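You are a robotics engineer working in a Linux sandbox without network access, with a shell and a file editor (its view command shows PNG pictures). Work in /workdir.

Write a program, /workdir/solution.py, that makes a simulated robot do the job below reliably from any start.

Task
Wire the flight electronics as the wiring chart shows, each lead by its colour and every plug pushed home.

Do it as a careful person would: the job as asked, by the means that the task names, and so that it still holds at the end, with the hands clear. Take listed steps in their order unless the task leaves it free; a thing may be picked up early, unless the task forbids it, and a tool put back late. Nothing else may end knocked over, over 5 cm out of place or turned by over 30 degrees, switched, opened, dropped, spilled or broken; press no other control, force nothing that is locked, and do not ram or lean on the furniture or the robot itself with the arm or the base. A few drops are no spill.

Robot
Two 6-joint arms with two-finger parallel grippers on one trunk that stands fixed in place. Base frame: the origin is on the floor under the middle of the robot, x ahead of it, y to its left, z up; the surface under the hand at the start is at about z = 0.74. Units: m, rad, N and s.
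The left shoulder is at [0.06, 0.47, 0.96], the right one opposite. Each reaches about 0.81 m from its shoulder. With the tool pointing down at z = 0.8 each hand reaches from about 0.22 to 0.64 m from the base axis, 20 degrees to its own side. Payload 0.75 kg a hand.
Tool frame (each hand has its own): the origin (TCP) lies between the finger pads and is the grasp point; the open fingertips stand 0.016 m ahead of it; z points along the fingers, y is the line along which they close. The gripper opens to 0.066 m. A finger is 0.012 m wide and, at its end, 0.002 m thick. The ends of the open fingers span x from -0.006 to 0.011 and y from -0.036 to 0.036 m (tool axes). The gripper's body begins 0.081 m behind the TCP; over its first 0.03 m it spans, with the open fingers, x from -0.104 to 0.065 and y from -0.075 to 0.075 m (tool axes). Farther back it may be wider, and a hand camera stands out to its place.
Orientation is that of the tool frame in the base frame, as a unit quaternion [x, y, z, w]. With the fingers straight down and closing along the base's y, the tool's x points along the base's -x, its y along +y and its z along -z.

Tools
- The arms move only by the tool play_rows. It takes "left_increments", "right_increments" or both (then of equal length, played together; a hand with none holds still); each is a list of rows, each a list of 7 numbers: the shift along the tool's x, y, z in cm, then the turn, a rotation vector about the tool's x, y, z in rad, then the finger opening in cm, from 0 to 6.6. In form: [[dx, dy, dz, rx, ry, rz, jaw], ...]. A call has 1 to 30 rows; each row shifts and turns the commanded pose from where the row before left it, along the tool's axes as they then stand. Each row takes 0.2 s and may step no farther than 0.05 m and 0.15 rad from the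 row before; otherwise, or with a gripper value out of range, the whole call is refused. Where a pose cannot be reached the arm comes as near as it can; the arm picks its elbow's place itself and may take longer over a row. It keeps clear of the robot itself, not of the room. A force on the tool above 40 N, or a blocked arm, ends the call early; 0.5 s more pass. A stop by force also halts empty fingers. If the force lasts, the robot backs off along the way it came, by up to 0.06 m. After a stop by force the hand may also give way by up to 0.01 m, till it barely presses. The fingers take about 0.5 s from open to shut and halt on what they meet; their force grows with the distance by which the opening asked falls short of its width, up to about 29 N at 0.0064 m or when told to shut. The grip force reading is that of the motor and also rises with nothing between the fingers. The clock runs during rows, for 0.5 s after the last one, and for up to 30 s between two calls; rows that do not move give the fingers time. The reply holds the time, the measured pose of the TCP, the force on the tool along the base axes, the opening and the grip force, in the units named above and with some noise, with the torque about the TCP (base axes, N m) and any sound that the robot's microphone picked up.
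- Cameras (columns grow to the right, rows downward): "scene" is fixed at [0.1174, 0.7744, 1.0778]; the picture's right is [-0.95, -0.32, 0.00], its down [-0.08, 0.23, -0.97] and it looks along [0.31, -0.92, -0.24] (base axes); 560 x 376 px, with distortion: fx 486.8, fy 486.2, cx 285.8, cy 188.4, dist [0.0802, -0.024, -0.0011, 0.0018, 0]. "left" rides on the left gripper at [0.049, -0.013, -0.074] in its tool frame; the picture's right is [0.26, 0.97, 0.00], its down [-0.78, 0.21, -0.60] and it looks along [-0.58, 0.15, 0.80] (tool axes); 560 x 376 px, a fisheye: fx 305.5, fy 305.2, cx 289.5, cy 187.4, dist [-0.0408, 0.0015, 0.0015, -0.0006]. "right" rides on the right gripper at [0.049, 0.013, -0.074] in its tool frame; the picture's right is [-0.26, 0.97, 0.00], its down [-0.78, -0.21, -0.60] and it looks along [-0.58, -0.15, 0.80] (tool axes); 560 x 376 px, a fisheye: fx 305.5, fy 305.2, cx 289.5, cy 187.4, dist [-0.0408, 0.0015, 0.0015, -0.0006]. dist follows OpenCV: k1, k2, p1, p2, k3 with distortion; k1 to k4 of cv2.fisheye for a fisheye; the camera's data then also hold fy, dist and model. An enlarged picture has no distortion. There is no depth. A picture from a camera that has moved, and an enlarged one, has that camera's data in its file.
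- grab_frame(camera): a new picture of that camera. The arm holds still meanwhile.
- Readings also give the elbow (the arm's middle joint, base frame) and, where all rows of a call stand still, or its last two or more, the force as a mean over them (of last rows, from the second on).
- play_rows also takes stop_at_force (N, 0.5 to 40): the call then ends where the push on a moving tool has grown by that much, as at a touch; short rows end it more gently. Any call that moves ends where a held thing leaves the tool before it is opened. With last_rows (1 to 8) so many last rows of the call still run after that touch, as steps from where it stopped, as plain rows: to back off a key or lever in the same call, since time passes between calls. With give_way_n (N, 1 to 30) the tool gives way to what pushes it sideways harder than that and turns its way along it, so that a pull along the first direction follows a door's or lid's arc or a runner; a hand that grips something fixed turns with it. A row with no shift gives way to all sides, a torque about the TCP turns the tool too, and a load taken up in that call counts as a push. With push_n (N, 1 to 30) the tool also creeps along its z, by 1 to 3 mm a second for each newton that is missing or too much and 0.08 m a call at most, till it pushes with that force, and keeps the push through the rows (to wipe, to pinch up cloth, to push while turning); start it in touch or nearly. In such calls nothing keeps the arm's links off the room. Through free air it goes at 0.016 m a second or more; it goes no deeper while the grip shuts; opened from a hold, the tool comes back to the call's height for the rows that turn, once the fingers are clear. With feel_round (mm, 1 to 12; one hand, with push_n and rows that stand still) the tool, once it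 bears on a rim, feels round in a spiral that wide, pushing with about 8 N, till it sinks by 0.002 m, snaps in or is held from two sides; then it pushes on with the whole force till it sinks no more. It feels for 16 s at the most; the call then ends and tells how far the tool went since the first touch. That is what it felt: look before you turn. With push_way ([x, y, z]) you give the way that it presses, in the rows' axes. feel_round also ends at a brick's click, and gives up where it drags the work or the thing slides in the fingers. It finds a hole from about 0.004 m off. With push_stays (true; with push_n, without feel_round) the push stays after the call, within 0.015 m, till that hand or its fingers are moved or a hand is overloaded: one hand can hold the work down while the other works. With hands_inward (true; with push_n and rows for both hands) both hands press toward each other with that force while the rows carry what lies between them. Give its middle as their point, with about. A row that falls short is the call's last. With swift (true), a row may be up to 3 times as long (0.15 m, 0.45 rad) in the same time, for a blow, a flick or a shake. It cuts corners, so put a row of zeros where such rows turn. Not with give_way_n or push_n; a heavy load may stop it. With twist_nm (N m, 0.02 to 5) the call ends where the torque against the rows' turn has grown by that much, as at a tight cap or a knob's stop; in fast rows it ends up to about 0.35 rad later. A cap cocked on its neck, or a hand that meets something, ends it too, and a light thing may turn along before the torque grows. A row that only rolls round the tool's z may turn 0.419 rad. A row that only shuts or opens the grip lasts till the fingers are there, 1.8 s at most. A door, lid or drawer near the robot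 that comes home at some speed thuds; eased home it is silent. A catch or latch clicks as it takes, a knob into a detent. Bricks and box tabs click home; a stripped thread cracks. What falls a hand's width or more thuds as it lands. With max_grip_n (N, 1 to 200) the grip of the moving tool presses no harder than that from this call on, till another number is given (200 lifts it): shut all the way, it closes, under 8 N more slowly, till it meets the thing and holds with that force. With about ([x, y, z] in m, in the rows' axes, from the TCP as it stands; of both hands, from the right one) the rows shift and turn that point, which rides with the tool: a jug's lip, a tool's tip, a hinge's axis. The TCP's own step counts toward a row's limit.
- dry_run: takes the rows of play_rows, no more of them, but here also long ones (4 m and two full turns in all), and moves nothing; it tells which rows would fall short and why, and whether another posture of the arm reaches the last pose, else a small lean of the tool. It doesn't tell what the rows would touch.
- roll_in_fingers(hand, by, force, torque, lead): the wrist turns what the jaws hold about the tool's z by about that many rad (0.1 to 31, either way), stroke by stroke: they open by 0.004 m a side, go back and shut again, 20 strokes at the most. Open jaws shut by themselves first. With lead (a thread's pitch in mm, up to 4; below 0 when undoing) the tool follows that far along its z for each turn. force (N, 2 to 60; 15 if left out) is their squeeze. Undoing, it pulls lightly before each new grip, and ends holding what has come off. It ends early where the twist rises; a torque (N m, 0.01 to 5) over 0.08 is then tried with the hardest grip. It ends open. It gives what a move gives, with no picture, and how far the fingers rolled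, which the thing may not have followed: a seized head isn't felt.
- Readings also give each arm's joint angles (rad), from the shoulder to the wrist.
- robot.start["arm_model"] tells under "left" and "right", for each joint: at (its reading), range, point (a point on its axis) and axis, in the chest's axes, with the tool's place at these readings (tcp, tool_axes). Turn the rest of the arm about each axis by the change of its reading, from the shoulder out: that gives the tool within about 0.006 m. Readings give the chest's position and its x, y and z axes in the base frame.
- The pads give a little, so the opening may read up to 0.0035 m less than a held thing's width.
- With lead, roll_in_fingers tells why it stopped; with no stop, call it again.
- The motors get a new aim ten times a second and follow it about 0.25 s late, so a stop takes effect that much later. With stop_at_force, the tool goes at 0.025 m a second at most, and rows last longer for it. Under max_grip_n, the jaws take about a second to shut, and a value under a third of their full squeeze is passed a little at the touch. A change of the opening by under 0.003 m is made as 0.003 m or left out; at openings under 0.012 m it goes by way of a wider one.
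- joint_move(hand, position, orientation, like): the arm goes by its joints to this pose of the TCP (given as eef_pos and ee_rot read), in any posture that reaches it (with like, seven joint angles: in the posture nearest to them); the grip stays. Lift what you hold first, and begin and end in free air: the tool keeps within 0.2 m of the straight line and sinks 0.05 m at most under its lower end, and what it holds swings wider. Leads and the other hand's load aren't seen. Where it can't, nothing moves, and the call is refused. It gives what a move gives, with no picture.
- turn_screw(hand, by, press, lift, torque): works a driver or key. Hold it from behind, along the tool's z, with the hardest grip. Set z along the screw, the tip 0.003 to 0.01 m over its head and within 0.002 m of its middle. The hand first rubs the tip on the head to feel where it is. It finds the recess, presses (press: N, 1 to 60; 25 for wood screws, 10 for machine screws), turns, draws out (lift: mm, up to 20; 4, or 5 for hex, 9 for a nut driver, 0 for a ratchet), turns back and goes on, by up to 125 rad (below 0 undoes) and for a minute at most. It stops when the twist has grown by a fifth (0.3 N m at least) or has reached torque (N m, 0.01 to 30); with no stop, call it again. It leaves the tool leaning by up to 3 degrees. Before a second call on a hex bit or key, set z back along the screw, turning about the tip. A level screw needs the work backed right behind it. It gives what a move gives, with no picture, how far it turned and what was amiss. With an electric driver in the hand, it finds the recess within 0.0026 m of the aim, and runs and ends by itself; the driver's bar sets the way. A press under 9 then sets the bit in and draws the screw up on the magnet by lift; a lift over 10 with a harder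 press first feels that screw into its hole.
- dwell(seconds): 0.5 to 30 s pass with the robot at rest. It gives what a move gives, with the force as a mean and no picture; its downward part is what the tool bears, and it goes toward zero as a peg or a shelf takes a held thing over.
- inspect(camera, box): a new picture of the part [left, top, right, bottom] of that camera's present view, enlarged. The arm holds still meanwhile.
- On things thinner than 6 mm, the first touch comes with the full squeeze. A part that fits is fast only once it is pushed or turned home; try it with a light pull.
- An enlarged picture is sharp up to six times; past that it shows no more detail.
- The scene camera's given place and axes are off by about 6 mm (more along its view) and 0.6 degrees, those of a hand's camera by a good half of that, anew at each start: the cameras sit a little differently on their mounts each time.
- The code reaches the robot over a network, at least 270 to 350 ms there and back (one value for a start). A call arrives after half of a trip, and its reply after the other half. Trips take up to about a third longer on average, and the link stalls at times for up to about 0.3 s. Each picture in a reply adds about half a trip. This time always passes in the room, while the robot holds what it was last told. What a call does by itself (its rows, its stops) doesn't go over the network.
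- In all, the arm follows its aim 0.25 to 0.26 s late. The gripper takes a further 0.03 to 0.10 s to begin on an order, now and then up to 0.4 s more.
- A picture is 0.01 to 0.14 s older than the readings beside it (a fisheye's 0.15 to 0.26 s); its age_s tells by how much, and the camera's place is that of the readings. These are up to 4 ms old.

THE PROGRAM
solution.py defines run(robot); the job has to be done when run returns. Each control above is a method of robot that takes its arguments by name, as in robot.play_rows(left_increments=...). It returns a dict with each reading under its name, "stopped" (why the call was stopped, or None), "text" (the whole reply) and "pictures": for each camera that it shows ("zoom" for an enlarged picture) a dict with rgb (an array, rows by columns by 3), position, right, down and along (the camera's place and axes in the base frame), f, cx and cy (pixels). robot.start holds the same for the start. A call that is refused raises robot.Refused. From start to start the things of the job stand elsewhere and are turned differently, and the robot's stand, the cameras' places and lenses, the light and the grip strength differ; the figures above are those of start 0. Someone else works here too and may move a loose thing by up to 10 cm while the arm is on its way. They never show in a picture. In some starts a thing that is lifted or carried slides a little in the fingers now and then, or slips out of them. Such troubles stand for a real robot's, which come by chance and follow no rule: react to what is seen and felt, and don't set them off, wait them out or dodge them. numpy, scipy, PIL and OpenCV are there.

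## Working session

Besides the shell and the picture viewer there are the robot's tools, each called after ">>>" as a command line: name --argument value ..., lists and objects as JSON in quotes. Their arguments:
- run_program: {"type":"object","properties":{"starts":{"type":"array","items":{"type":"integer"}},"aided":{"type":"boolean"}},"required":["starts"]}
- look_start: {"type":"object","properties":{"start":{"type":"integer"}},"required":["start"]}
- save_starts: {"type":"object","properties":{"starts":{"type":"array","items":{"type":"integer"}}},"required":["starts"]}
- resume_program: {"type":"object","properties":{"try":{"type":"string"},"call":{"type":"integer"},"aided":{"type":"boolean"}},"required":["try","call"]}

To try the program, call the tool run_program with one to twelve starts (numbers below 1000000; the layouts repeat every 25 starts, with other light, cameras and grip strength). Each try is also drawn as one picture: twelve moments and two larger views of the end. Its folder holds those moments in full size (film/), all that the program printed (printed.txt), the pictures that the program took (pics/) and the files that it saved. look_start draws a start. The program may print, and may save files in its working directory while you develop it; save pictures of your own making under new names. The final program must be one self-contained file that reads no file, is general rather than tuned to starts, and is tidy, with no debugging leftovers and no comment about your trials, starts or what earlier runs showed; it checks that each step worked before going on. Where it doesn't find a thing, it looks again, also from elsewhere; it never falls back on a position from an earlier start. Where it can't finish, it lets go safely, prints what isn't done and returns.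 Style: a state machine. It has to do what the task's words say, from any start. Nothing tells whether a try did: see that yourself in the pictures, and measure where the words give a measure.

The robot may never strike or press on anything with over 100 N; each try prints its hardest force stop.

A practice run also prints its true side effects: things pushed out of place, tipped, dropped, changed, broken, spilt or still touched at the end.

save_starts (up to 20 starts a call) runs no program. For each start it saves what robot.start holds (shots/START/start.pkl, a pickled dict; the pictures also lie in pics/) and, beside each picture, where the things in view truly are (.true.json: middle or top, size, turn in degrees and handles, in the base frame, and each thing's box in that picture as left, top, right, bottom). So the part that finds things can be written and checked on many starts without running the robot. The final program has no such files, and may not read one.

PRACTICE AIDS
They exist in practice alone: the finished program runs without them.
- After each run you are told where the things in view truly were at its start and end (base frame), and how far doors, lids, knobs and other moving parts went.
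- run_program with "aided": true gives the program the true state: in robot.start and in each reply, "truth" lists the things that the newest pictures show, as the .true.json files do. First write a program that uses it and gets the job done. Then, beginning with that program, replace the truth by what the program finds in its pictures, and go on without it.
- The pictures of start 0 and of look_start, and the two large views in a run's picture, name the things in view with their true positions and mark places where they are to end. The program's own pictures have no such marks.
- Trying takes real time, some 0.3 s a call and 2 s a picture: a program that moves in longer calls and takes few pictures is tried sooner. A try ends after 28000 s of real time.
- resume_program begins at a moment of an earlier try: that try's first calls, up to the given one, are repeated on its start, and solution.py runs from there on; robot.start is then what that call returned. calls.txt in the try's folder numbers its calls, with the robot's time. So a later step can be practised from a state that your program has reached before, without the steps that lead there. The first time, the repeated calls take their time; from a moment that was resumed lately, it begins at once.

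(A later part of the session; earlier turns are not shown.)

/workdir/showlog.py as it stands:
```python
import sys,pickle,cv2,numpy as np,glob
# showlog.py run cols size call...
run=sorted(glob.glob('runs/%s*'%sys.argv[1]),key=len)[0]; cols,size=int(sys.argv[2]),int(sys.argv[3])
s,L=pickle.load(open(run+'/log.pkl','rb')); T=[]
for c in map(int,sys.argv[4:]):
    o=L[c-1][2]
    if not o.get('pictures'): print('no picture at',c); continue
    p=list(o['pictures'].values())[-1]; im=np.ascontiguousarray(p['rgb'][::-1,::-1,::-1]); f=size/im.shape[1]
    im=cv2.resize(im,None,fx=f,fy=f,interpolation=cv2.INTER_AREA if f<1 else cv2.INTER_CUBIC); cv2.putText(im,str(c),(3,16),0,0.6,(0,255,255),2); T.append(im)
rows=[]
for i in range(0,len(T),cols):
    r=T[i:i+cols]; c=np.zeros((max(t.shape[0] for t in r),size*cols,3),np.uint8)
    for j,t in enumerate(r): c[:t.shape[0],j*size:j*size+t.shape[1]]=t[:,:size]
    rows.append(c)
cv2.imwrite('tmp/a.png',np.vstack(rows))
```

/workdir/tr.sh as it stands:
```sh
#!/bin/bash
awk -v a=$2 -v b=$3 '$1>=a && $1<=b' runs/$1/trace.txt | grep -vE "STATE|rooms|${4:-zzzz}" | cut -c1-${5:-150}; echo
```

>>> run_program --starts '[32,26,58,35,62,64,66,47]'

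```text
start 32: the program ran to its end; ended at 1907 s after 1019 calls; force stops 2, the hardest at 40 N; side effects: none; picture: runs/030_start32/film.png
truly, at the start (base frame, m): green lead middle [0.354, 0.087, 0.742]; green plug middle [0.477, 0.114, 0.745], turned -90.0 degrees; green plug middle [0.477, 0.058, 0.745], turned -90.0 degrees; blue lead middle [0.351, 0.255, 0.742]; blue plug middle [0.471, 0.226, 0.745], turned -117.0 degrees; blue plug middle [0.445, 0.176, 0.745], turned -117.0 degrees; red lead middle [0.304, -0.188, 0.744]; red plug middle [0.413, -0.127, 0.746], turned -73.0 degrees; red plug middle [0.427, -0.185, 0.746], turned -75.0 degrees; yellow lead middle [0.392, -0.109, 0.742]; yellow plug middle [0.514, -0.082, 0.746], turned -91.0 degrees; yellow plug middle [0.514, -0.138, 0.746], turned -90.0 degrees; orange lead middle [0.328, -0.459, 0.742]; orange plug middle [0.405, -0.362, 0.746], turned -51.0 degrees; orange plug middle [0.439, -0.406, 0.746], turned -51.0 degrees; white lead middle [0.272, -0.206, 0.744]
truly, at the end (base frame, m): green lead middle [0.433, 0.119, 0.757]; green plug middle [0.548, 0.22, 0.772], turned -90.0 degrees; green plug middle [0.547, 0.048, 0.772], turned -90.0 degrees; blue lead middle [0.43, 0.086, 0.755]; blue plug middle [0.546, 0.13, 0.772], turned -90.0 degrees; blue plug middle [0.545, 0.006, 0.772], turned -90.0 degrees; red lead middle [0.428, -0.089, 0.755]; red plug middle [0.546, -0.036, 0.772], turned -89.0 degrees; red plug middle [0.545, -0.153, 0.773], turned -90.0 degrees; yellow lead middle [0.44, -0.196, 0.756]; yellow plug middle [0.547, -0.078, 0.772], turned -90.0 degrees; yellow plug middle [0.547, -0.315, 0.772], turned -90.0 degrees; orange lead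 middle [0.328, -0.459, 0.742]; orange plug middle [0.405, -0.362, 0.746], turned -51.0 degrees; orange plug middle [0.439, -0.406, 0.746], turned -51.0 degrees; white lead middle [0.426, -0.406, 0.758]
Not done: the orange lead is not home in POWER MODULE 12 V.
Not done: the orange lead is not home in VIDEO RADIO POWER.

start 26: the program ran to its end; ended at 1126 s after 644 calls; force stops 1, the hardest at 40 N; side effects: none; picture: runs/030_start26/film.png
truly, at the start (base frame, m): green lead middle [0.329, 0.026, 0.743]; green plug middle [0.454, 0.081, 0.745], turned -76.0 degrees; green plug middle [0.441, 0.023, 0.746], turned -69.0 degrees; blue lead middle [0.386, 0.228, 0.742]; blue plug middle [0.508, 0.244, 0.745], turned -96.0 degrees; blue plug middle [0.503, 0.188, 0.745], turned -96.0 degrees; red lead middle [0.381, -0.145, 0.743]; red plug middle [0.503, -0.153, 0.746], turned -108.0 degrees; red plug middle [0.486, -0.206, 0.746], turned -108.0 degrees; yellow lead middle [0.392, -0.042, 0.743]; yellow plug middle [0.512, -0.013, 0.746], turned -86.0 degrees; yellow plug middle [0.517, -0.067, 0.746], turned -91.0 degrees; orange lead middle [0.346, -0.382, 0.742]; orange plug middle [0.467, -0.36, 0.746], turned -93.0 degrees; orange plug middle [0.465, -0.416, 0.746], turned -93.0 degrees; white lead middle [0.283, -0.205, 0.742]
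truly, at the end (base frame, m): green lead middle [0.431, 0.131, 0.757]; green plug middle [0.548, 0.22, 0.772], turned -90.0 degrees; green plug middle [0.548, 0.048, 0.772], turned -90.0 degrees; blue lead middle [0.429, 0.083, 0.755]; blue plug middle [0.545, 0.13, 0.772], turned -90.0 degrees; blue plug middle [0.545, 0.006, 0.772], turned -91.0 degrees; red lead middle [0.43, -0.108, 0.754]; red plug middle [0.546, -0.036, 0.772], turned -89.0 degrees; red plug middle [0.546, -0.153, 0.772], turned -90.0 degrees; yellow lead middle [0.439, -0.194, 0.758]; yellow plug middle [0.547, -0.078, 0.772], turned -90.0 degrees; yellow plug middle [0.546, -0.315, 0.772], turned -89.0 degrees; orange lead middle [0.427, -0.227, 0.754]; orange plug middle [0.546, -0.197, 0.772], turned -89.0 degrees; orange plug middle [0.546, -0.272, 0.773], turned -89.0 degrees; white lead middle [0.426, -0.41, 0.756]

start 58: the program ran to its end; ended at 1208 s after 678 calls; force stops 0; side effects: none; picture: runs/030_start58/film.png
truly, at the start (base frame, m): green lead middle [0.386, 0.091, 0.742]; green plug middle [0.507, 0.124, 0.745], turned -88.0 degrees; green plug middle [0.509, 0.068, 0.745], turned -88.0 degrees; blue lead middle [0.345, 0.177, 0.742]; blue plug middle [0.463, 0.213, 0.745], turned -86.0 degrees; blue plug middle [0.467, 0.157, 0.745], turned -86.0 degrees; red lead middle [0.36, -0.166, 0.743]; red plug middle [0.481, -0.165, 0.746], turned -99.0 degrees; red plug middle [0.473, -0.22, 0.746], turned -104.0 degrees; yellow lead middle [0.366, -0.076, 0.743]; yellow plug middle [0.47, -0.006, 0.746], turned -69.0 degrees; yellow plug middle [0.489, -0.058, 0.746], turned -72.0 degrees; orange lead middle [0.388, -0.377, 0.743];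 orange plug middle [0.506, -0.361, 0.746], turned -93.0 degrees; orange plug middle [0.51, -0.417, 0.746], turned -97.0 degrees; white lead middle [0.368, -0.303, 0.743]
truly, at the end (base frame, m): green lead middle [0.431, 0.132, 0.757]; green plug middle [0.547, 0.22, 0.772], turned -90.0 degrees; green plug middle [0.548, 0.048, 0.772], turned -91.0 degrees; blue lead middle [0.429, 0.083, 0.755]; blue plug middle [0.545, 0.13, 0.772], turned -89.0 degrees; blue plug middle [0.545, 0.006, 0.772], turned -91.0 degrees; red lead middle [0.433, -0.114, 0.754]; red plug middle [0.546, -0.036, 0.772], turned -90.0 degrees; red plug middle [0.546, -0.153, 0.772], turned -90.0 degrees; yellow lead middle [0.443, -0.181, 0.756]; yellow plug middle [0.547, -0.078, 0.772], turned -90.0 degrees; orange lead middle [0.427, -0.226, 0.757]; orange plug middle [0.545, -0.197, 0.773], turned -90.0 degrees; orange plug middle [0.545, -0.272, 0.773], turned -90.0 degrees; white lead middle [0.427, -0.393, 0.757]; white plug middle [0.545, -0.358, 0.772], turned -90.0 degrees

start 35: the program ran to its end; ended at 1191 s after 667 calls; force stops 0; side effects: none; picture: runs/030_start35/film.png
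truly, at the start (base frame, m): green lead middle [0.276, 0.086, 0.743]; green plug middle [0.399, 0.057, 0.745], turned -117.0 degrees; green plug middle [0.373, 0.007, 0.745], turned -117.0 degrees; blue lead middle [0.284, 0.143, 0.743]; blue plug middle [0.385, 0.211, 0.745], turned -72.0 degrees; blue plug middle [0.407, 0.159, 0.745], turned -67.0 degrees; red lead middle [0.271, -0.193, 0.742]; red plug middle [0.366, -0.114, 0.746], turned -63.0 degrees; red plug middle [0.391, -0.163, 0.746], turned -63.0 degrees; yellow lead middle [0.343, -0.049, 0.742]; yellow plug middle [0.466, -0.026, 0.746], turned -92.0 degrees; yellow plug middle [0.464, -0.082, 0.746], turned -92.0 degrees; orange lead middle [0.265, -0.371, 0.744]; orange plug middle [0.386, -0.41, 0.746], turned -122.0 degrees; orange plug middle [0.351, -0.457, 0.746], turned -119.0 degrees; white lead middle [0.328, -0.386, 0.743]
truly, at the end (base frame, m): green lead middle [0.383, 0.122, 0.756]; green plug middle [0.498, 0.22, 0.772], turned -90.0 degrees; green plug middle [0.498, 0.048, 0.772], turned -90.0 degrees; blue lead middle [0.382, 0.093, 0.756]; blue plug middle [0.495, 0.13, 0.773], turned -90.0 degrees; blue plug middle [0.495, 0.006, 0.772], turned -91.0 degrees; red lead middle [0.383, -0.114, 0.755]; red plug middle [0.496, -0.036, 0.772], turned -90.0 degrees; red plug middle [0.495, -0.153, 0.773], turned -90.0 degrees; yellow lead middle [0.393, -0.181, 0.756]; yellow plug middle [0.497, -0.078, 0.772], turned -90.0 degrees; orange lead middle [0.377, -0.238, 0.756]; white lead middle [0.377, -0.409, 0.757]; white plug middle [0.495, -0.445, 0.773], turned -90.0 degrees; metal pry tool middle [0.498, 0.61, 0.781], turned -90.0 degrees

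start 62: the program ran to its end; ended at 1055 s after 591 calls; force stops 1, the hardest at 40 N; side effects: none; picture: runs/030_start62/film.png
truly, at the start (base frame, m): green lead middle [0.318, 0.007, 0.744]; green plug middle [0.407, 0.086, 0.745], turned -62.0 degrees; green plug middle [0.447, 0.04, 0.746], turned -67.0 degrees; blue lead middle [0.359, 0.189, 0.742]; blue plug middle [0.48, 0.214, 0.745], turned -91.0 degrees; blue plug middle [0.478, 0.158, 0.745], turned -91.0 degrees; red lead middle [0.311, -0.21, 0.742]; red plug middle [0.423, -0.158, 0.746], turned -78.0 degrees; red plug middle [0.434, -0.212, 0.746], turned -78.0 degrees; yellow lead middle [0.343, -0.022, 0.743]; yellow plug middle [0.468, -0.041, 0.746], turned -111.0 degrees; yellow plug middle [0.445, -0.092, 0.746], turned -112.0 degrees; orange lead middle [0.388, -0.422, 0.742]; orange plug middle [0.511, -0.435, 0.746], turned -109.0 degrees; orange plug middle [0.493, -0.488, 0.746], turned -109.0 degrees; white lead middle [0.315, -0.312, 0.742]
truly, at the end (base frame, m): green lead middle [0.433, 0.119, 0.756]; green plug middle [0.548, 0.22, 0.772], turned -90.0 degrees; green plug middle [0.548, 0.048, 0.772], turned -90.0 degrees; blue lead middle [0.431, 0.087, 0.755]; blue plug middle [0.545, 0.13, 0.772], turned -90.0 degrees; blue plug middle [0.545, 0.006, 0.772], turned -90.0 degrees; red lead middle [0.428, -0.091, 0.755]; red plug middle [0.546, -0.036, 0.772], turned -90.0 degrees; red plug middle [0.546, -0.153, 0.772], turned -90.0 degrees; yellow lead middle [0.44, -0.193, 0.754]; yellow plug middle [0.547, -0.078, 0.772], turned -90.0 degrees; yellow plug middle [0.547, -0.315, 0.772], turned -90.0 degrees; orange lead middle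 [0.427, -0.225, 0.757]; orange plug middle [0.546, -0.197, 0.773], turned -90.0 degrees; orange plug middle [0.545, -0.272, 0.773], turned -90.0 degrees; white lead middle [0.427, -0.393, 0.756]

start 64: the program ran to its end; ended at 852 s after 498 calls; force stops 0; side effects: none; picture: runs/030_start64/film.png
truly, at the start (base frame, m): green lead middle [0.378, 0.104, 0.742]; green plug middle [0.503, 0.119, 0.745], turned -96.0 degrees; green plug middle [0.497, 0.064, 0.745], turned -96.0 degrees; blue lead middle [0.364, 0.254, 0.742]; blue plug middle [0.487, 0.239, 0.745], turned -110.0 degrees; blue plug middle [0.467, 0.186, 0.745], turned -110.0 degrees; red lead middle [0.367, -0.196, 0.742]; red plug middle [0.482, -0.15, 0.746], turned -81.0 degrees; red plug middle [0.49, -0.205, 0.746], turned -81.0 degrees; yellow lead middle [0.391, -0.035, 0.742]; yellow plug middle [0.513, -0.008, 0.746], turned -91.0 degrees; yellow plug middle [0.512, -0.064, 0.746], turned -91.0 degrees; orange lead middle [0.266, -0.324, 0.741]; orange plug middle [0.384, -0.358, 0.746], turned -119.0 degrees; orange plug middle [0.357, -0.406, 0.746], turned -119.0 degrees; white lead middle [0.384, -0.372, 0.746]
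truly, at the end (base frame, m): green lead middle [0.431, 0.131, 0.757]; green plug middle [0.548, 0.22, 0.772], turned -90.0 degrees; green plug middle [0.548, 0.048, 0.772], turned -90.0 degrees; blue lead middle [0.43, 0.083, 0.755]; blue plug middle [0.546, 0.13, 0.772], turned -90.0 degrees; blue plug middle [0.545, 0.006, 0.772], turned -90.0 degrees; red lead middle [0.428, -0.104, 0.755]; red plug middle [0.545, -0.036, 0.772], turned -90.0 degrees; red plug middle [0.546, -0.153, 0.772], turned -90.0 degrees; yellow lead middle [0.439, -0.196, 0.758]; yellow plug middle [0.547, -0.078, 0.772], turned -90.0 degrees; yellow plug middle [0.547, -0.315, 0.773], turned -90.0 degrees; orange lead middle [0.428, -0.223, 0.755]; orange plug middle [0.545, -0.197, 0.773], turned -90.0 degrees; orange plug middle [0.545, -0.272, 0.773], turned -90.0 degrees; white lead middle [0.428, -0.412, 0.757]

start 66: the program ran to its end; ended at 992 s after 583 calls; force stops 0; side effects: none; picture: runs/030_start66/film.png
truly, at the start (base frame, m): green lead middle [0.387, 0.131, 0.742]; green plug middle [0.509, 0.098, 0.745], turned -118.0 degrees; green plug middle [0.483, 0.049, 0.745], turned -118.0 degrees; blue lead middle [0.387, 0.231, 0.742]; blue plug middle [0.506, 0.262, 0.745], turned -88.0 degrees; blue plug middle [0.508, 0.206, 0.745], turned -88.0 degrees; red lead middle [0.304, -0.191, 0.743]; red plug middle [0.404, -0.107, 0.746], turned -61.0 degrees; red plug middle [0.425, -0.181, 0.746], turned -71.0 degrees; yellow lead middle [0.37, -0.106, 0.742]; yellow plug middle [0.494, -0.076, 0.746], turned -85.0 degrees; yellow plug middle [0.49, -0.133, 0.746], turned -84.0 degrees; orange lead middle [0.343, -0.468, 0.742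]; orange plug middle [0.439, -0.39, 0.746], turned -64.0 degrees; orange plug middle [0.464, -0.44, 0.746], turned -64.0 degrees; white lead middle [0.32, -0.373, 0.742]
truly, at the end (base frame, m): green lead middle [0.433, 0.119, 0.757]; green plug middle [0.548, 0.22, 0.772], turned -90.0 degrees; green plug middle [0.548, 0.048, 0.772], turned -90.0 degrees; blue lead middle [0.431, 0.086, 0.755]; blue plug middle [0.545, 0.13, 0.772], turned -91.0 degrees; blue plug middle [0.545, 0.006, 0.772], turned -91.0 degrees; red lead middle [0.428, -0.103, 0.754]; red plug middle [0.545, -0.037, 0.771], turned -88.0 degrees; red plug middle [0.545, -0.153, 0.773], turned -90.0 degrees; yellow lead middle [0.44, -0.196, 0.757]; yellow plug middle [0.547, -0.078, 0.772], turned -90.0 degrees; yellow plug middle [0.547, -0.315, 0.772], turned -90.0 degrees; orange lead middle [0.427, -0.226, 0.754]; orange plug middle [0.545, -0.197, 0.773], turned -89.0 degrees; orange plug middle [0.546, -0.272, 0.772], turned -90.0 degrees; white lead middle [0.427, -0.409, 0.756]

start 47: the program ran to its end; ended at 824 s after 489 calls; force stops 0; side effects: none; picture: runs/030_start47/film.png
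truly, at the start (base frame, m): green lead middle [0.366, 0.078, 0.743]; green plug middle [0.489, 0.114, 0.745], turned -93.0 degrees; green plug middle [0.486, 0.059, 0.745], turned -93.0 degrees; blue lead middle [0.276, 0.07, 0.742]; blue plug middle [0.386, 0.126, 0.745], turned -76.0 degrees; blue plug middle [0.4, 0.072, 0.745], turned -76.0 degrees; red lead middle [0.367, -0.174, 0.745]; red plug middle [0.485, -0.177, 0.746], turned -101.0 degrees; red plug middle [0.482, -0.227, 0.746], turned -106.0 degrees; yellow lead middle [0.385, -0.102, 0.742]; yellow plug middle [0.503, -0.053, 0.746], turned -79.0 degrees; yellow plug middle [0.508, -0.108, 0.746], turned -83.0 degrees; orange lead middle [0.362, -0.404, 0.742]; orange plug middle [0.484, -0.421, 0.746], turned -111.0 degrees; orange plug middle [0.465, -0.473, 0.746], turned -111.0 degrees; white lead middle [0.394, -0.245, 0.742]
truly, at the end (base frame, m): green lead middle [0.434, 0.117, 0.756]; green plug middle [0.548, 0.22, 0.772], turned -90.0 degrees; green plug middle [0.548, 0.048, 0.772], turned -90.0 degrees; blue lead middle [0.431, 0.089, 0.755]; blue plug middle [0.546, 0.13, 0.772], turned -90.0 degrees; blue plug middle [0.545, 0.006, 0.772], turned -90.0 degrees; red lead middle [0.429, -0.108, 0.754]; red plug middle [0.546, -0.036, 0.772], turned -90.0 degrees; red plug middle [0.545, -0.154, 0.772], turned -89.0 degrees; yellow lead middle [0.44, -0.194, 0.757]; yellow plug middle [0.547, -0.078, 0.772], turned -90.0 degrees; yellow plug middle [0.547, -0.315, 0.772], turned -90.0 degrees; orange lead middle [0.427, -0.226, 0.754]; orange plug middle [0.545, -0.197, 0.772], turned -89.0 degrees; orange plug middle [0.546, -0.272, 0.772], turned -90.0 degrees; white lead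 middle [0.427, -0.411, 0.755]
```

```bash
cd /workdir; python3 sm.py '030_*' odd | cut -c1-230; grep -E "^[0-9]+ (lying|survey)" runs/030_start32/trace.txt | head -14 | cut -c1-260
```

```text
##### runs/030_start26

34 TW {'gy': 2, 'rw': -1}
69 TW {'gy': 1, 'rw': -1}
92 TW {'rw': -1}
147 TW {}
273 blue PU DATA: |G275 l15/18 s16.9 w15.8 p P17:2.1- p P17:4.9 <snap> P19:7.1 gap(0.6,9.7)
314 green FC RANGE: |G316 l25/18 s19.9 w9.7 p P21:8.0 <F40> gap(4.5,9.9)
344 green FC RANGE (retake): gap(4.4,9.9) w9.7 P17:10.5 <snap> P19:13.2 gap(0.2,9.8)
559 yellow VR LINK: |G561 r15/18 s16.9 w15.8 p P17:2.2- p P27:8.8 gap(1.8,9.8)
604 yellow VR LINK (retake): gap(1.6,9.7) w15.8 P7:9.4 <snap> P9:10.0 gap(1.2,9.8) rev1 gap(VRL 1.1,9.9) rev11 finish
##### runs/030_start32
 sea1
36 TW {'ry': 1, 'rw': -2}
47 white VR VIDEO (comb): |G49 r15/18 s5.8Rc w17.7
77 TW {'ry': 1, 'rw': -1}
121 TW {'ry': 1}
147 red FC POWER (comb): |G149 r15/62 s5.0Rc nc sea1
156 red FC POWER (comb): |G158 r15/62 s4.5Rc nc sea1
165 red FC POWER (comb): |G167 r15/62 s5.0Rc nc sea1
174 red FC POWER (comb): |G176 r15/62 s5.0Rc nc sea5
191 red FC POWER (comb): |G193 r15/62 s4.5Rc nc sea15 rev1 gap(PM1V -0.0,0.0) gap(-0.0,0.0) rev1 gap(VRP -0.0,0.0) gap(-0.0,0.0) sea3
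242 red FC POWER (comb): |G244 r15/62 s5.0Rc nc sea1
251 red FC POWER (comb): |G253 r15/62 s4.0Rc nc sea1
260 red FC POWER (comb): |G262 r15/62 s5.0Rc nc sea2
271 red FC POWER (comb): |G273 r15/62 s4.5Rc nc sea19 rev1 gap(PM1V -0.0,0.0) gap(-0.0,0.0) rev1 gap(VRP -0.0,0.0) gap(-0.0,0.0) sea1
328 red FC POWER (comb): |G330 r15/62 s4.5Rc nc sea1
337 red FC POWER (comb): |G339 r15/62 s5.0Rc nc sea1
346 red FC POWER (comb): |G348 r15/62 s4.0Rc nc sea1
355 red FC POWER (comb): |G357 r15/62 s4.5Rc nc sea1
364 red FC POWER (comb): |G366 r15/62 s4.5Rc nc sea4
379 red FC POWER (comb): |G381 r15/62 s4.5Rc nc sea5
396 red FC POWER (comb): |G398 r15/62 s4.5Rc nc sea11 rev1 gap(PM1V -0.0,0.0) gap(-0.0,0.0) rev1 gap(VRP -0.0,0.0) gap(-0.0,0.0) sea2
437 red FC POWER (comb): |G439 r15/62 s5.0Rc nc sea1
446 red FC POWER (comb): |G448 r15/62 s5.0Rc nc sea1
455 red FC POWER (comb): |G457 r15/62 s4.5Rc nc sea7
476 red FC POWER (comb): |G478 r15/62 s5.0Rc nc sea14 rev1 gap(PM1V -0.0,0.0) gap(-0.0,0.0) rev1 gap(VRP -0.0,0.0) gap(-0.0,0.0)
525 TW {'ry': 1}
525 red FC POWER (comb): |G527 r15/62 s4.0Rc nc
532 red FC POWER (comb): |G534 r15/62 s5.0Rc nc
539 white SC VIDEO: |G541 r15/50 s4.0Rc w1.7
551 white SC VIDEO: |G553 r15/15 s-2.2Rc |G555 r15/50 s3.5Rc w1.4
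564 white SC VIDEO: |G566 r15/50 s8.5Rc w1.4
576 white SC VIDEO: |G578 r15/37 s5.0Rc w5.8
588 white SC VIDEO: |G590 r15/37 s8.5Rc w5.8
600 white SC VIDEO: |G602 r15/37 s9.0Rc w5.8
612 white SC VIDEO: sea1
616 white SC VIDEO: sea1
620 white SC VIDEO: |G622 r15/37 s5.0Rc w5.8
632 white SC VIDEO: |G634 r15/50 s2.5Rc w1.4
643 white SC VIDEO: |G645 r15/18 s7.3c w17.7 p P17:6.8 <snap> P19:8.4 gap(-0.4,9.5)
709 yellow FC LINK: |G711 r20/18 s16.9 w15.6 p P23:9.9 <F40,snap> gap(-0.2,9.8)
770 red FC POWER: |G772 r15/62 s4.0Rc w1.7
860 green FC RANGE: |G862 l25/18 s19.9 w9.5 p P19:8.5 <F40> gap(4.0,10.0)
889 green FC RANGE (retake): gap(3.8,9.9) w9.5 P15:8.9 <snap> P17:11.8 gap(0.0,9.8)
960 blue PU DATA: |G962 l15/18 s16.9 w15.6 p P15:3.5 <snap> P17:7.7 gap(-0.2,9.8) rev7 gap(PM1V -0.0,0.0) gap(-0.0,0.0) rev1 gap(VRP -0.0,0.0) gap(-0.0,0.0) rev4 finish
##### runs/030_start35
 sea2
38 TW {'bg': 2, 'ow': -2}
38 orange PM 12 V (comb): |G40 r15/50 s11.5Rc w1.7
64 TW {'bg': 2, 'ow': -1}
101 TW {'bg': 1, 'ow': -1}
138 TW {'bg': 1}
182 TW {}
221 green FC RANGE: |G223 l15/18 s19.9 w9.6 p P21:9.0 gap(3.1,9.8)
250 green FC RANGE (retake): gap(3.6,9.8) w9.6 P13:7.9 <snap> P15:11.1 gap(-0.8,9.8)
##### runs/030_start47
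 sea1
34 TW {'bg': 1}
74 TW {}
207 red FC POWER: |G209 r30/18 s19.4 |G211 r30/18 s-2.1 w10.6 p P15:4.5 <snap> P17:8.2 gap(-0.7,9.7)
431 yellow FC LINK: |G433 r25/15 s4.4c w16.0 p P21:9.3 <snap> P23:11.2 gap(0.1,9.5) rev12 finish
##### runs/030_start58

34 TW {'ry': -2, 'ow': 2}
69 TW {'ry': -1, 'ow': 2}
96 TW {'ow': 2}
125 TW {'ow': 1}
153 TW {}
232 yellow VR LINK: |G234 r15/18 s16.9 w15.8 p P17:1.3- p P23:7.7 <snap> P25:11.5 gap(-0.2,9.9) sea1
474 blue FC GPS: |G476 l35/18 s16.9 w16.0 p- p P19:4.7 <snap> P21:8.5 gap(-0.1,9.9)
539 green FC RANGE: |G541 l25/18 s19.9 w9.5 p P21:9.5 gap(4.3,10.0)
570 green FC RANGE (retake): gap(4.4,9.9) w9.5 P19:9.2 <snap> P21:13.0 gap(-0.0,9.7)
589 green RF DATA: |G591 l15/18 s19.9 w9.7 p P17:8.5 <snap> P19:11.0 gap(-0.1,9.3) rev2 gap(PUD 1.4,9.9) gap(1.2,9.9) rev10
644 blue PU DATA (retake): gap(0.0,9.8) rev1 gap(PUD 1.0,9.8) gap(0.9,9.8) rev11 finish
##### runs/030_start62

34 TW {'gy': 2}
70 TW {'gy': 1}
106 TW {}
168 green FC RANGE: |G170 l25/18 s19.9 w9.5 p P19:10.4 <F40> gap(3.6,10.0)
198 green FC RANGE (retake): gap(3.9,9.6) w9.5 P17:8.9 <snap> P19:13.1 gap(0.3,9.9)
405 yellow VR LINK: |G407 r15/50 s6.0R |G409 r15/37 s2.5R w5.9
##### runs/030_start64

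34 TW {'ow': 1}
45 orange PM 12 V (comb): |G47 r15/15 s3.9Rc w10.6
62 TW {}
##### runs/030_start66
 sea2
38 TW {'ry': 1}
69 TW {}
452 blue PU DATA: |G454 l15/18 s16.9 w15.8 p P15:3.3 <snap> P17:6.2 gap(0.6,9.8) rev4 gap(FCP 1.5,9.6) gap(1.3,9.7) rev8
507 red FC POWER (retake): gap(0.8,9.5) rev1 gap(FCP 1.0,9.8) gap(1.0,9.7) rev11
539 red FC POWER (retake): gap(1.0,9.6) w10.8 P15:8.4 gap(0.9,9.6) rev1 gap(FCP 1.4,9.7) rev11 finish
7 survey right 4.96 0.99 [41.7 12.3 -72.4 -25.8 -33.5 100.8]
10 survey right 2.30 1.00 [41.7 12.2 -72.3 -25.8 -33.5 100.8]
13 survey left 4.98 1.00 [52.7 -11.8 -74.8 -31.1 -24.2 72.5]
16 survey left 1.92 0.96 [52.8 -11.8 -74.9 -31.1 -24.2 72.5]
16 lying {'red': [(-134, -169, 20)], 'yellow': [(-48, -123, 0)], 'orange': [(-159, -348, 40)], 'white': [(-170, -236, -30), (-204, -284, -30)]}
16 lying {'red': [(-134, -169, 20)], 'yellow': [(-48, -123, 0)], 'orange': [(-157, -348, 40), (-121, -392, 40)], 'white': [(-168, -233, -30), (-204, -280, 150)]}
16 lying {'green': [(-87, 73, 0)], 'blue': [(-120, 193, -30)], 'red': [(-147, -114, 20), (-134, -173, 10)], 'yellow': [(-44, -69, 0), (-48, -123, 0)], 'orange': [(-157, -348, 40), (-121, -392, 40)], 'white': [(-168, -233, -30), (-204, -280, 150)]}
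16 lying {'green': [(-87, 73, 0)], 'blue': [(-91, 241, -30), (-115, 191, -30)], 'red': [(-147, -114, 20), (-134, -173, 10)], 'yellow': [(-44, -69, 0), (-48, -123, 0)], 'orange': [(-157, -348, 40), (-121, -392, 40)], 'white': [(-168, -233, -30), (-204, -280, 15
19 lying {'green': [(-84, 131, 0), (-86, 73, 0)], 'blue': [(-94, 245, -30), (-117, 194, -30)], 'red': [(-147, -114, 20), (-134, -173, 10)], 'yellow': [(-44, -69, 0), (-48, -123, 0)], 'orange': [(-157, -348, 40), (-121, -392, 40)], 'white': [(-168, -233, -30), 
38 lying {'green': [(-84, 131, 0), (-86, 73, 0)], 'blue': [(-94, 245, -30), (-117, 194, -30)], 'red': [(-148, -111, 20), (-134, -170, 10)], 'yellow': [(-44, -69, 0), (-46, -123, 0)], 'orange': [(-157, -347, 40), (-121, -392, 40)], 'white': [(-168, -235, -30), 
49 lying {'green': [(-84, 131, 0), (-86, 73, 0)], 'blue': [(-94, 245, -30), (-117, 194, -30)], 'red': [(-148, -111, 20), (-46, -212, 0)], 'yellow': [(-44, -69, 0), (-46, -123, 0)], 'orange': [(-157, -347, 40), (-121, -392, 40)], 'white': [(-168, -237, -20), (-
60 lying {'green': [(-84, 131, 0), (-86, 73, 0)], 'blue': [(-94, 245, -30), (-117, 194, -30)], 'red': [(-148, -111, 20), (-49, -211, 0)], 'yellow': [(-44, -69, 0), (-46, -123, 0)], 'orange': [(-157, -349, 40), (-123, -392, 40)], 'white': [(-76, -235, 0), (-203
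79 lying {'green': [(-84, 131, 0), (-86, 73, 0)], 'blue': [(-94, 245, -30), (-117, 194, -30)], 'red': [(-148, -111, 20), (-49, -212, 0)], 'yellow': [(-44, -69, 0), (-46, -123, 0)], 'orange': [(-157, -349, 40), (-120, -389, 40)], 'white': [(-47, -177, 0), (-203
91 lying {'green': [(-84, 131, 0), (-86, 73, 0)], 'blue': [(-94, 245, -30), (-117, 194, -30)], 'red': [(-148, -111, 20), (-50, -241, 0)], 'yellow': [(-44, -69, 0), (-46, -123, 0)], 'orange': [(-157, -350, 40)], 'white': [(-47, -177, 0), (-203, -284, -30)]}
```

```bash
cd /workdir && grep -E "^[0-9]+ (lying|STATE (search|find))" runs/030_start32/trace.txt | awk '$1>=77 && $1<=200' | sed "s/'green.*'red'/red/" | cut -c1-200 | head -30; ./tr.sh 030_start32 147 156 XXX 200 | head -30;  python3 showlog.py 030_start32 4 420 79 91 149 151 153 156 158 200
```

```text
77 STATE find
79 lying {red: [(-148, -111, 20), (-49, -212, 0)], 'yellow': [(-44, -69, 0), (-46, -123, 0)], 'orange': [(-157, -349, 40), (-120, -389, 40)], 'white': [(-47, -177, 0), (-203, -284, -30)]}
89 STATE find
91 lying {red: [(-148, -111, 20), (-50, -241, 0)], 'yellow': [(-44, -69, 0), (-46, -123, 0)], 'orange': [(-157, -350, 40)], 'white': [(-47, -177, 0), (-203, -284, -30)]}
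100 STATE search
102 lying {red: [(-148, -111, 20), (-50, -241, 0)], 'yellow': [(-44, -69, 0), (-46, -123, 0)], 'orange': [(-156, -348, 40), (-120, -391, 40)], 'white': [(-50, -200, 0), (-203, -284, -30)]}
102 STATE find
104 lying {red: [(-148, -111, 20), (-47, -242, 0)], 'yellow': [(-57, -68, 0), (-46, -123, 0)], 'orange': [(-157, -349, 40), (-123, -392, 40)], 'white': [(-47, -201, 0), (-203, -284, -30)]}
121 STATE find
123 lying {red: [(-148, -111, 20), (-50, -161, 10)], 'yellow': [(-57, -68, 0), (-46, -123, 0)], 'orange': [(-159, -349, 40)], 'white': [(-47, -202, 0), (-203, -284, -30)]}
132 STATE search
134 lying {red: [(-148, -111, 20), (-50, -161, 10)], 'yellow': [(-57, -68, 0), (-46, -123, 0)], 'orange': [(-156, -348, 40), (-121, -392, 40)], 'white': [(-50, -240, 0), (-203, -284, -30)]}
134 STATE find
136 lying {red: [(-148, -111, 20), (-52, -164, 30)], 'yellow': [(-57, -68, 0), (-46, -123, 0)], 'orange': [(-156, -348, 40)], 'white': [(-50, -240, 0), (-203, -284, -30)]}
145 STATE search
147 lying {red: [(-148, -111, 20), (-50, -200, 0)], 'yellow': [(-57, -68, 0), (-46, -123, 0)], 'orange': [(-156, -348, 40), (-120, -391, 40)], 'white': [(-50, -240, 0), (-203, -284, -30)]}
147 STATE find
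149 lying {red: [(-137, -111, 40), (-48, -200, 10)], 'yellow': [(-45, -68, 0), (-46, -124, 0)], 'orange': [(-120, -391, 40)], 'white': [(-50, -240, 0), (-210, -278, -20)]}
154 STATE search
156 lying {red: [(-138, -112, 42), (-48, -200, 10)], 'yellow': [(-45, -68, 0), (-46, -124, 0)], 'orange': [(-155, -347, 40), (-121, -391, 40)], 'white': [(-50, -240, 0), (-210, -278, -20)]}
156 STATE find
158 lying {red: [(-137, -111, 40), (-48, -199, 10)], 'yellow': [(-45, -67, 0), (-46, -123, 0)], 'orange': [(-121, -391, 40)], 'white': [(-50, -240, 0), (-201, -285, -20)]}
163 STATE search
165 lying {red: [(-138, -112, 43), (-45, -199, 10)], 'yellow': [(-45, -67, 0), (-46, -123, 0)], 'orange': [(-156, -348, 40), (-120, -392, 40)], 'white': [(-46, -240, 0), (-201, -284, -20)]}
165 STATE find
167 lying {red: [(-137, -112, 40), (-48, -200, 10)], 'yellow': [(-45, -68, 0), (-46, -124, 0)], 'orange': [(-120, -392, 40)], 'white': [(-46, -240, 0), (-201, -285, -20)]}
172 STATE search
174 lying {red: [(-137, -112, 43), (-48, -200, 10)], 'yellow': [(-45, -68, 0), (-46, -124, 0)], 'orange': [(-156, -348, 40), (-120, -391, 40)], 'white': [(-46, -240, 0), (-201, -285, -20)]}
174 STATE find
176 lying {red: [(-138, -112, 40), (-48, -200, 10)], 'yellow': [(-45, -68, 0), (-46, -124, 0)], 'orange': [(-120, -391, 40)], 'white': [(-46, -240, 0), (-210, -279, -20)]}
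147 fix r 17.2 [-0.4 -0.1 0.9 -0.1 0.2 0.0] 2.69 0.82 [-0.5 0.2 -0.0 -0.1 -0.2 -0.2]
147 lying {'green': [(-84, 131, 0), (-86, 73, 0)], 'blue': [(-94, 245, -30), (-117, 194, -30)], 'red': [(-148, -111, 20), (-50, -200, 0)], 'yellow': [(-57, -68, 0), (-46, -123, 0)], 'orange': [(-156, 
147 pass red over yellow to -30 1.1  
147 pass red over yellow to -160 1.5  
147 ===== red FLIGHT COMPUTER POWER (comb)
149 fix r 17.7 [1.7 1.5 -0.1 0.3 -0.1 0.0] 3.68 0.61 [-0.6 0.2 -0.1 -0.0 -0.3 -0.2]
149 lying {'green': [(-84, 131, 0), (-86, 73, 0)], 'blue': [(-94, 245, -30), (-117, 194, -30)], 'red': [(-137, -111, 40), (-48, -200, 10)], 'yellow': [(-45, -68, 0), (-46, -124, 0)], 'orange': [(-120,
149 found [-126.6 -102.0 4.5 0.0 0.0 42.5]  0.97
149 spot [-35.0 -160.0] 0.01
149 grasp right pitch 15 station 62 opening 14.5 aside -1.7 spare 5.0 relay roll 0 covered
151 fix r 16.4 [0.0 0.0 0.0 0.0 0.0 0.0] 0.00 0.00 [-0.6 0.2 -0.1 -0.0 -0.3 -0.2]
151 hover [-125.7 -99.9 4.5 0.7 -0.8 42.5]  1.00
153 close [-125.8 -100.1 5.4 0.1 0.4 41.9] 0.29
156 fix r 19.2 [-0.5 -0.2 0.7 0.1 0.2 0.1] 3.37 0.84 [-0.6 0.3 -0.0 0.0 -0.3 -0.3]
156 lying {'green': [(-84, 131, 0), (-86, 73, 0)], 'blue': [(-94, 245, -30), (-117, 194, -30)], 'red': [(-138, -112, 42), (-48, -200, 10)], 'yellow': [(-45, -68, 0), (-46, -124, 0)], 'orange': [(-155,
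156 pass red over yellow to -30 1.1  
156 pass red over yellow to -160 1.6  
156 ===== red FLIGHT COMPUTER POWER (comb)
```

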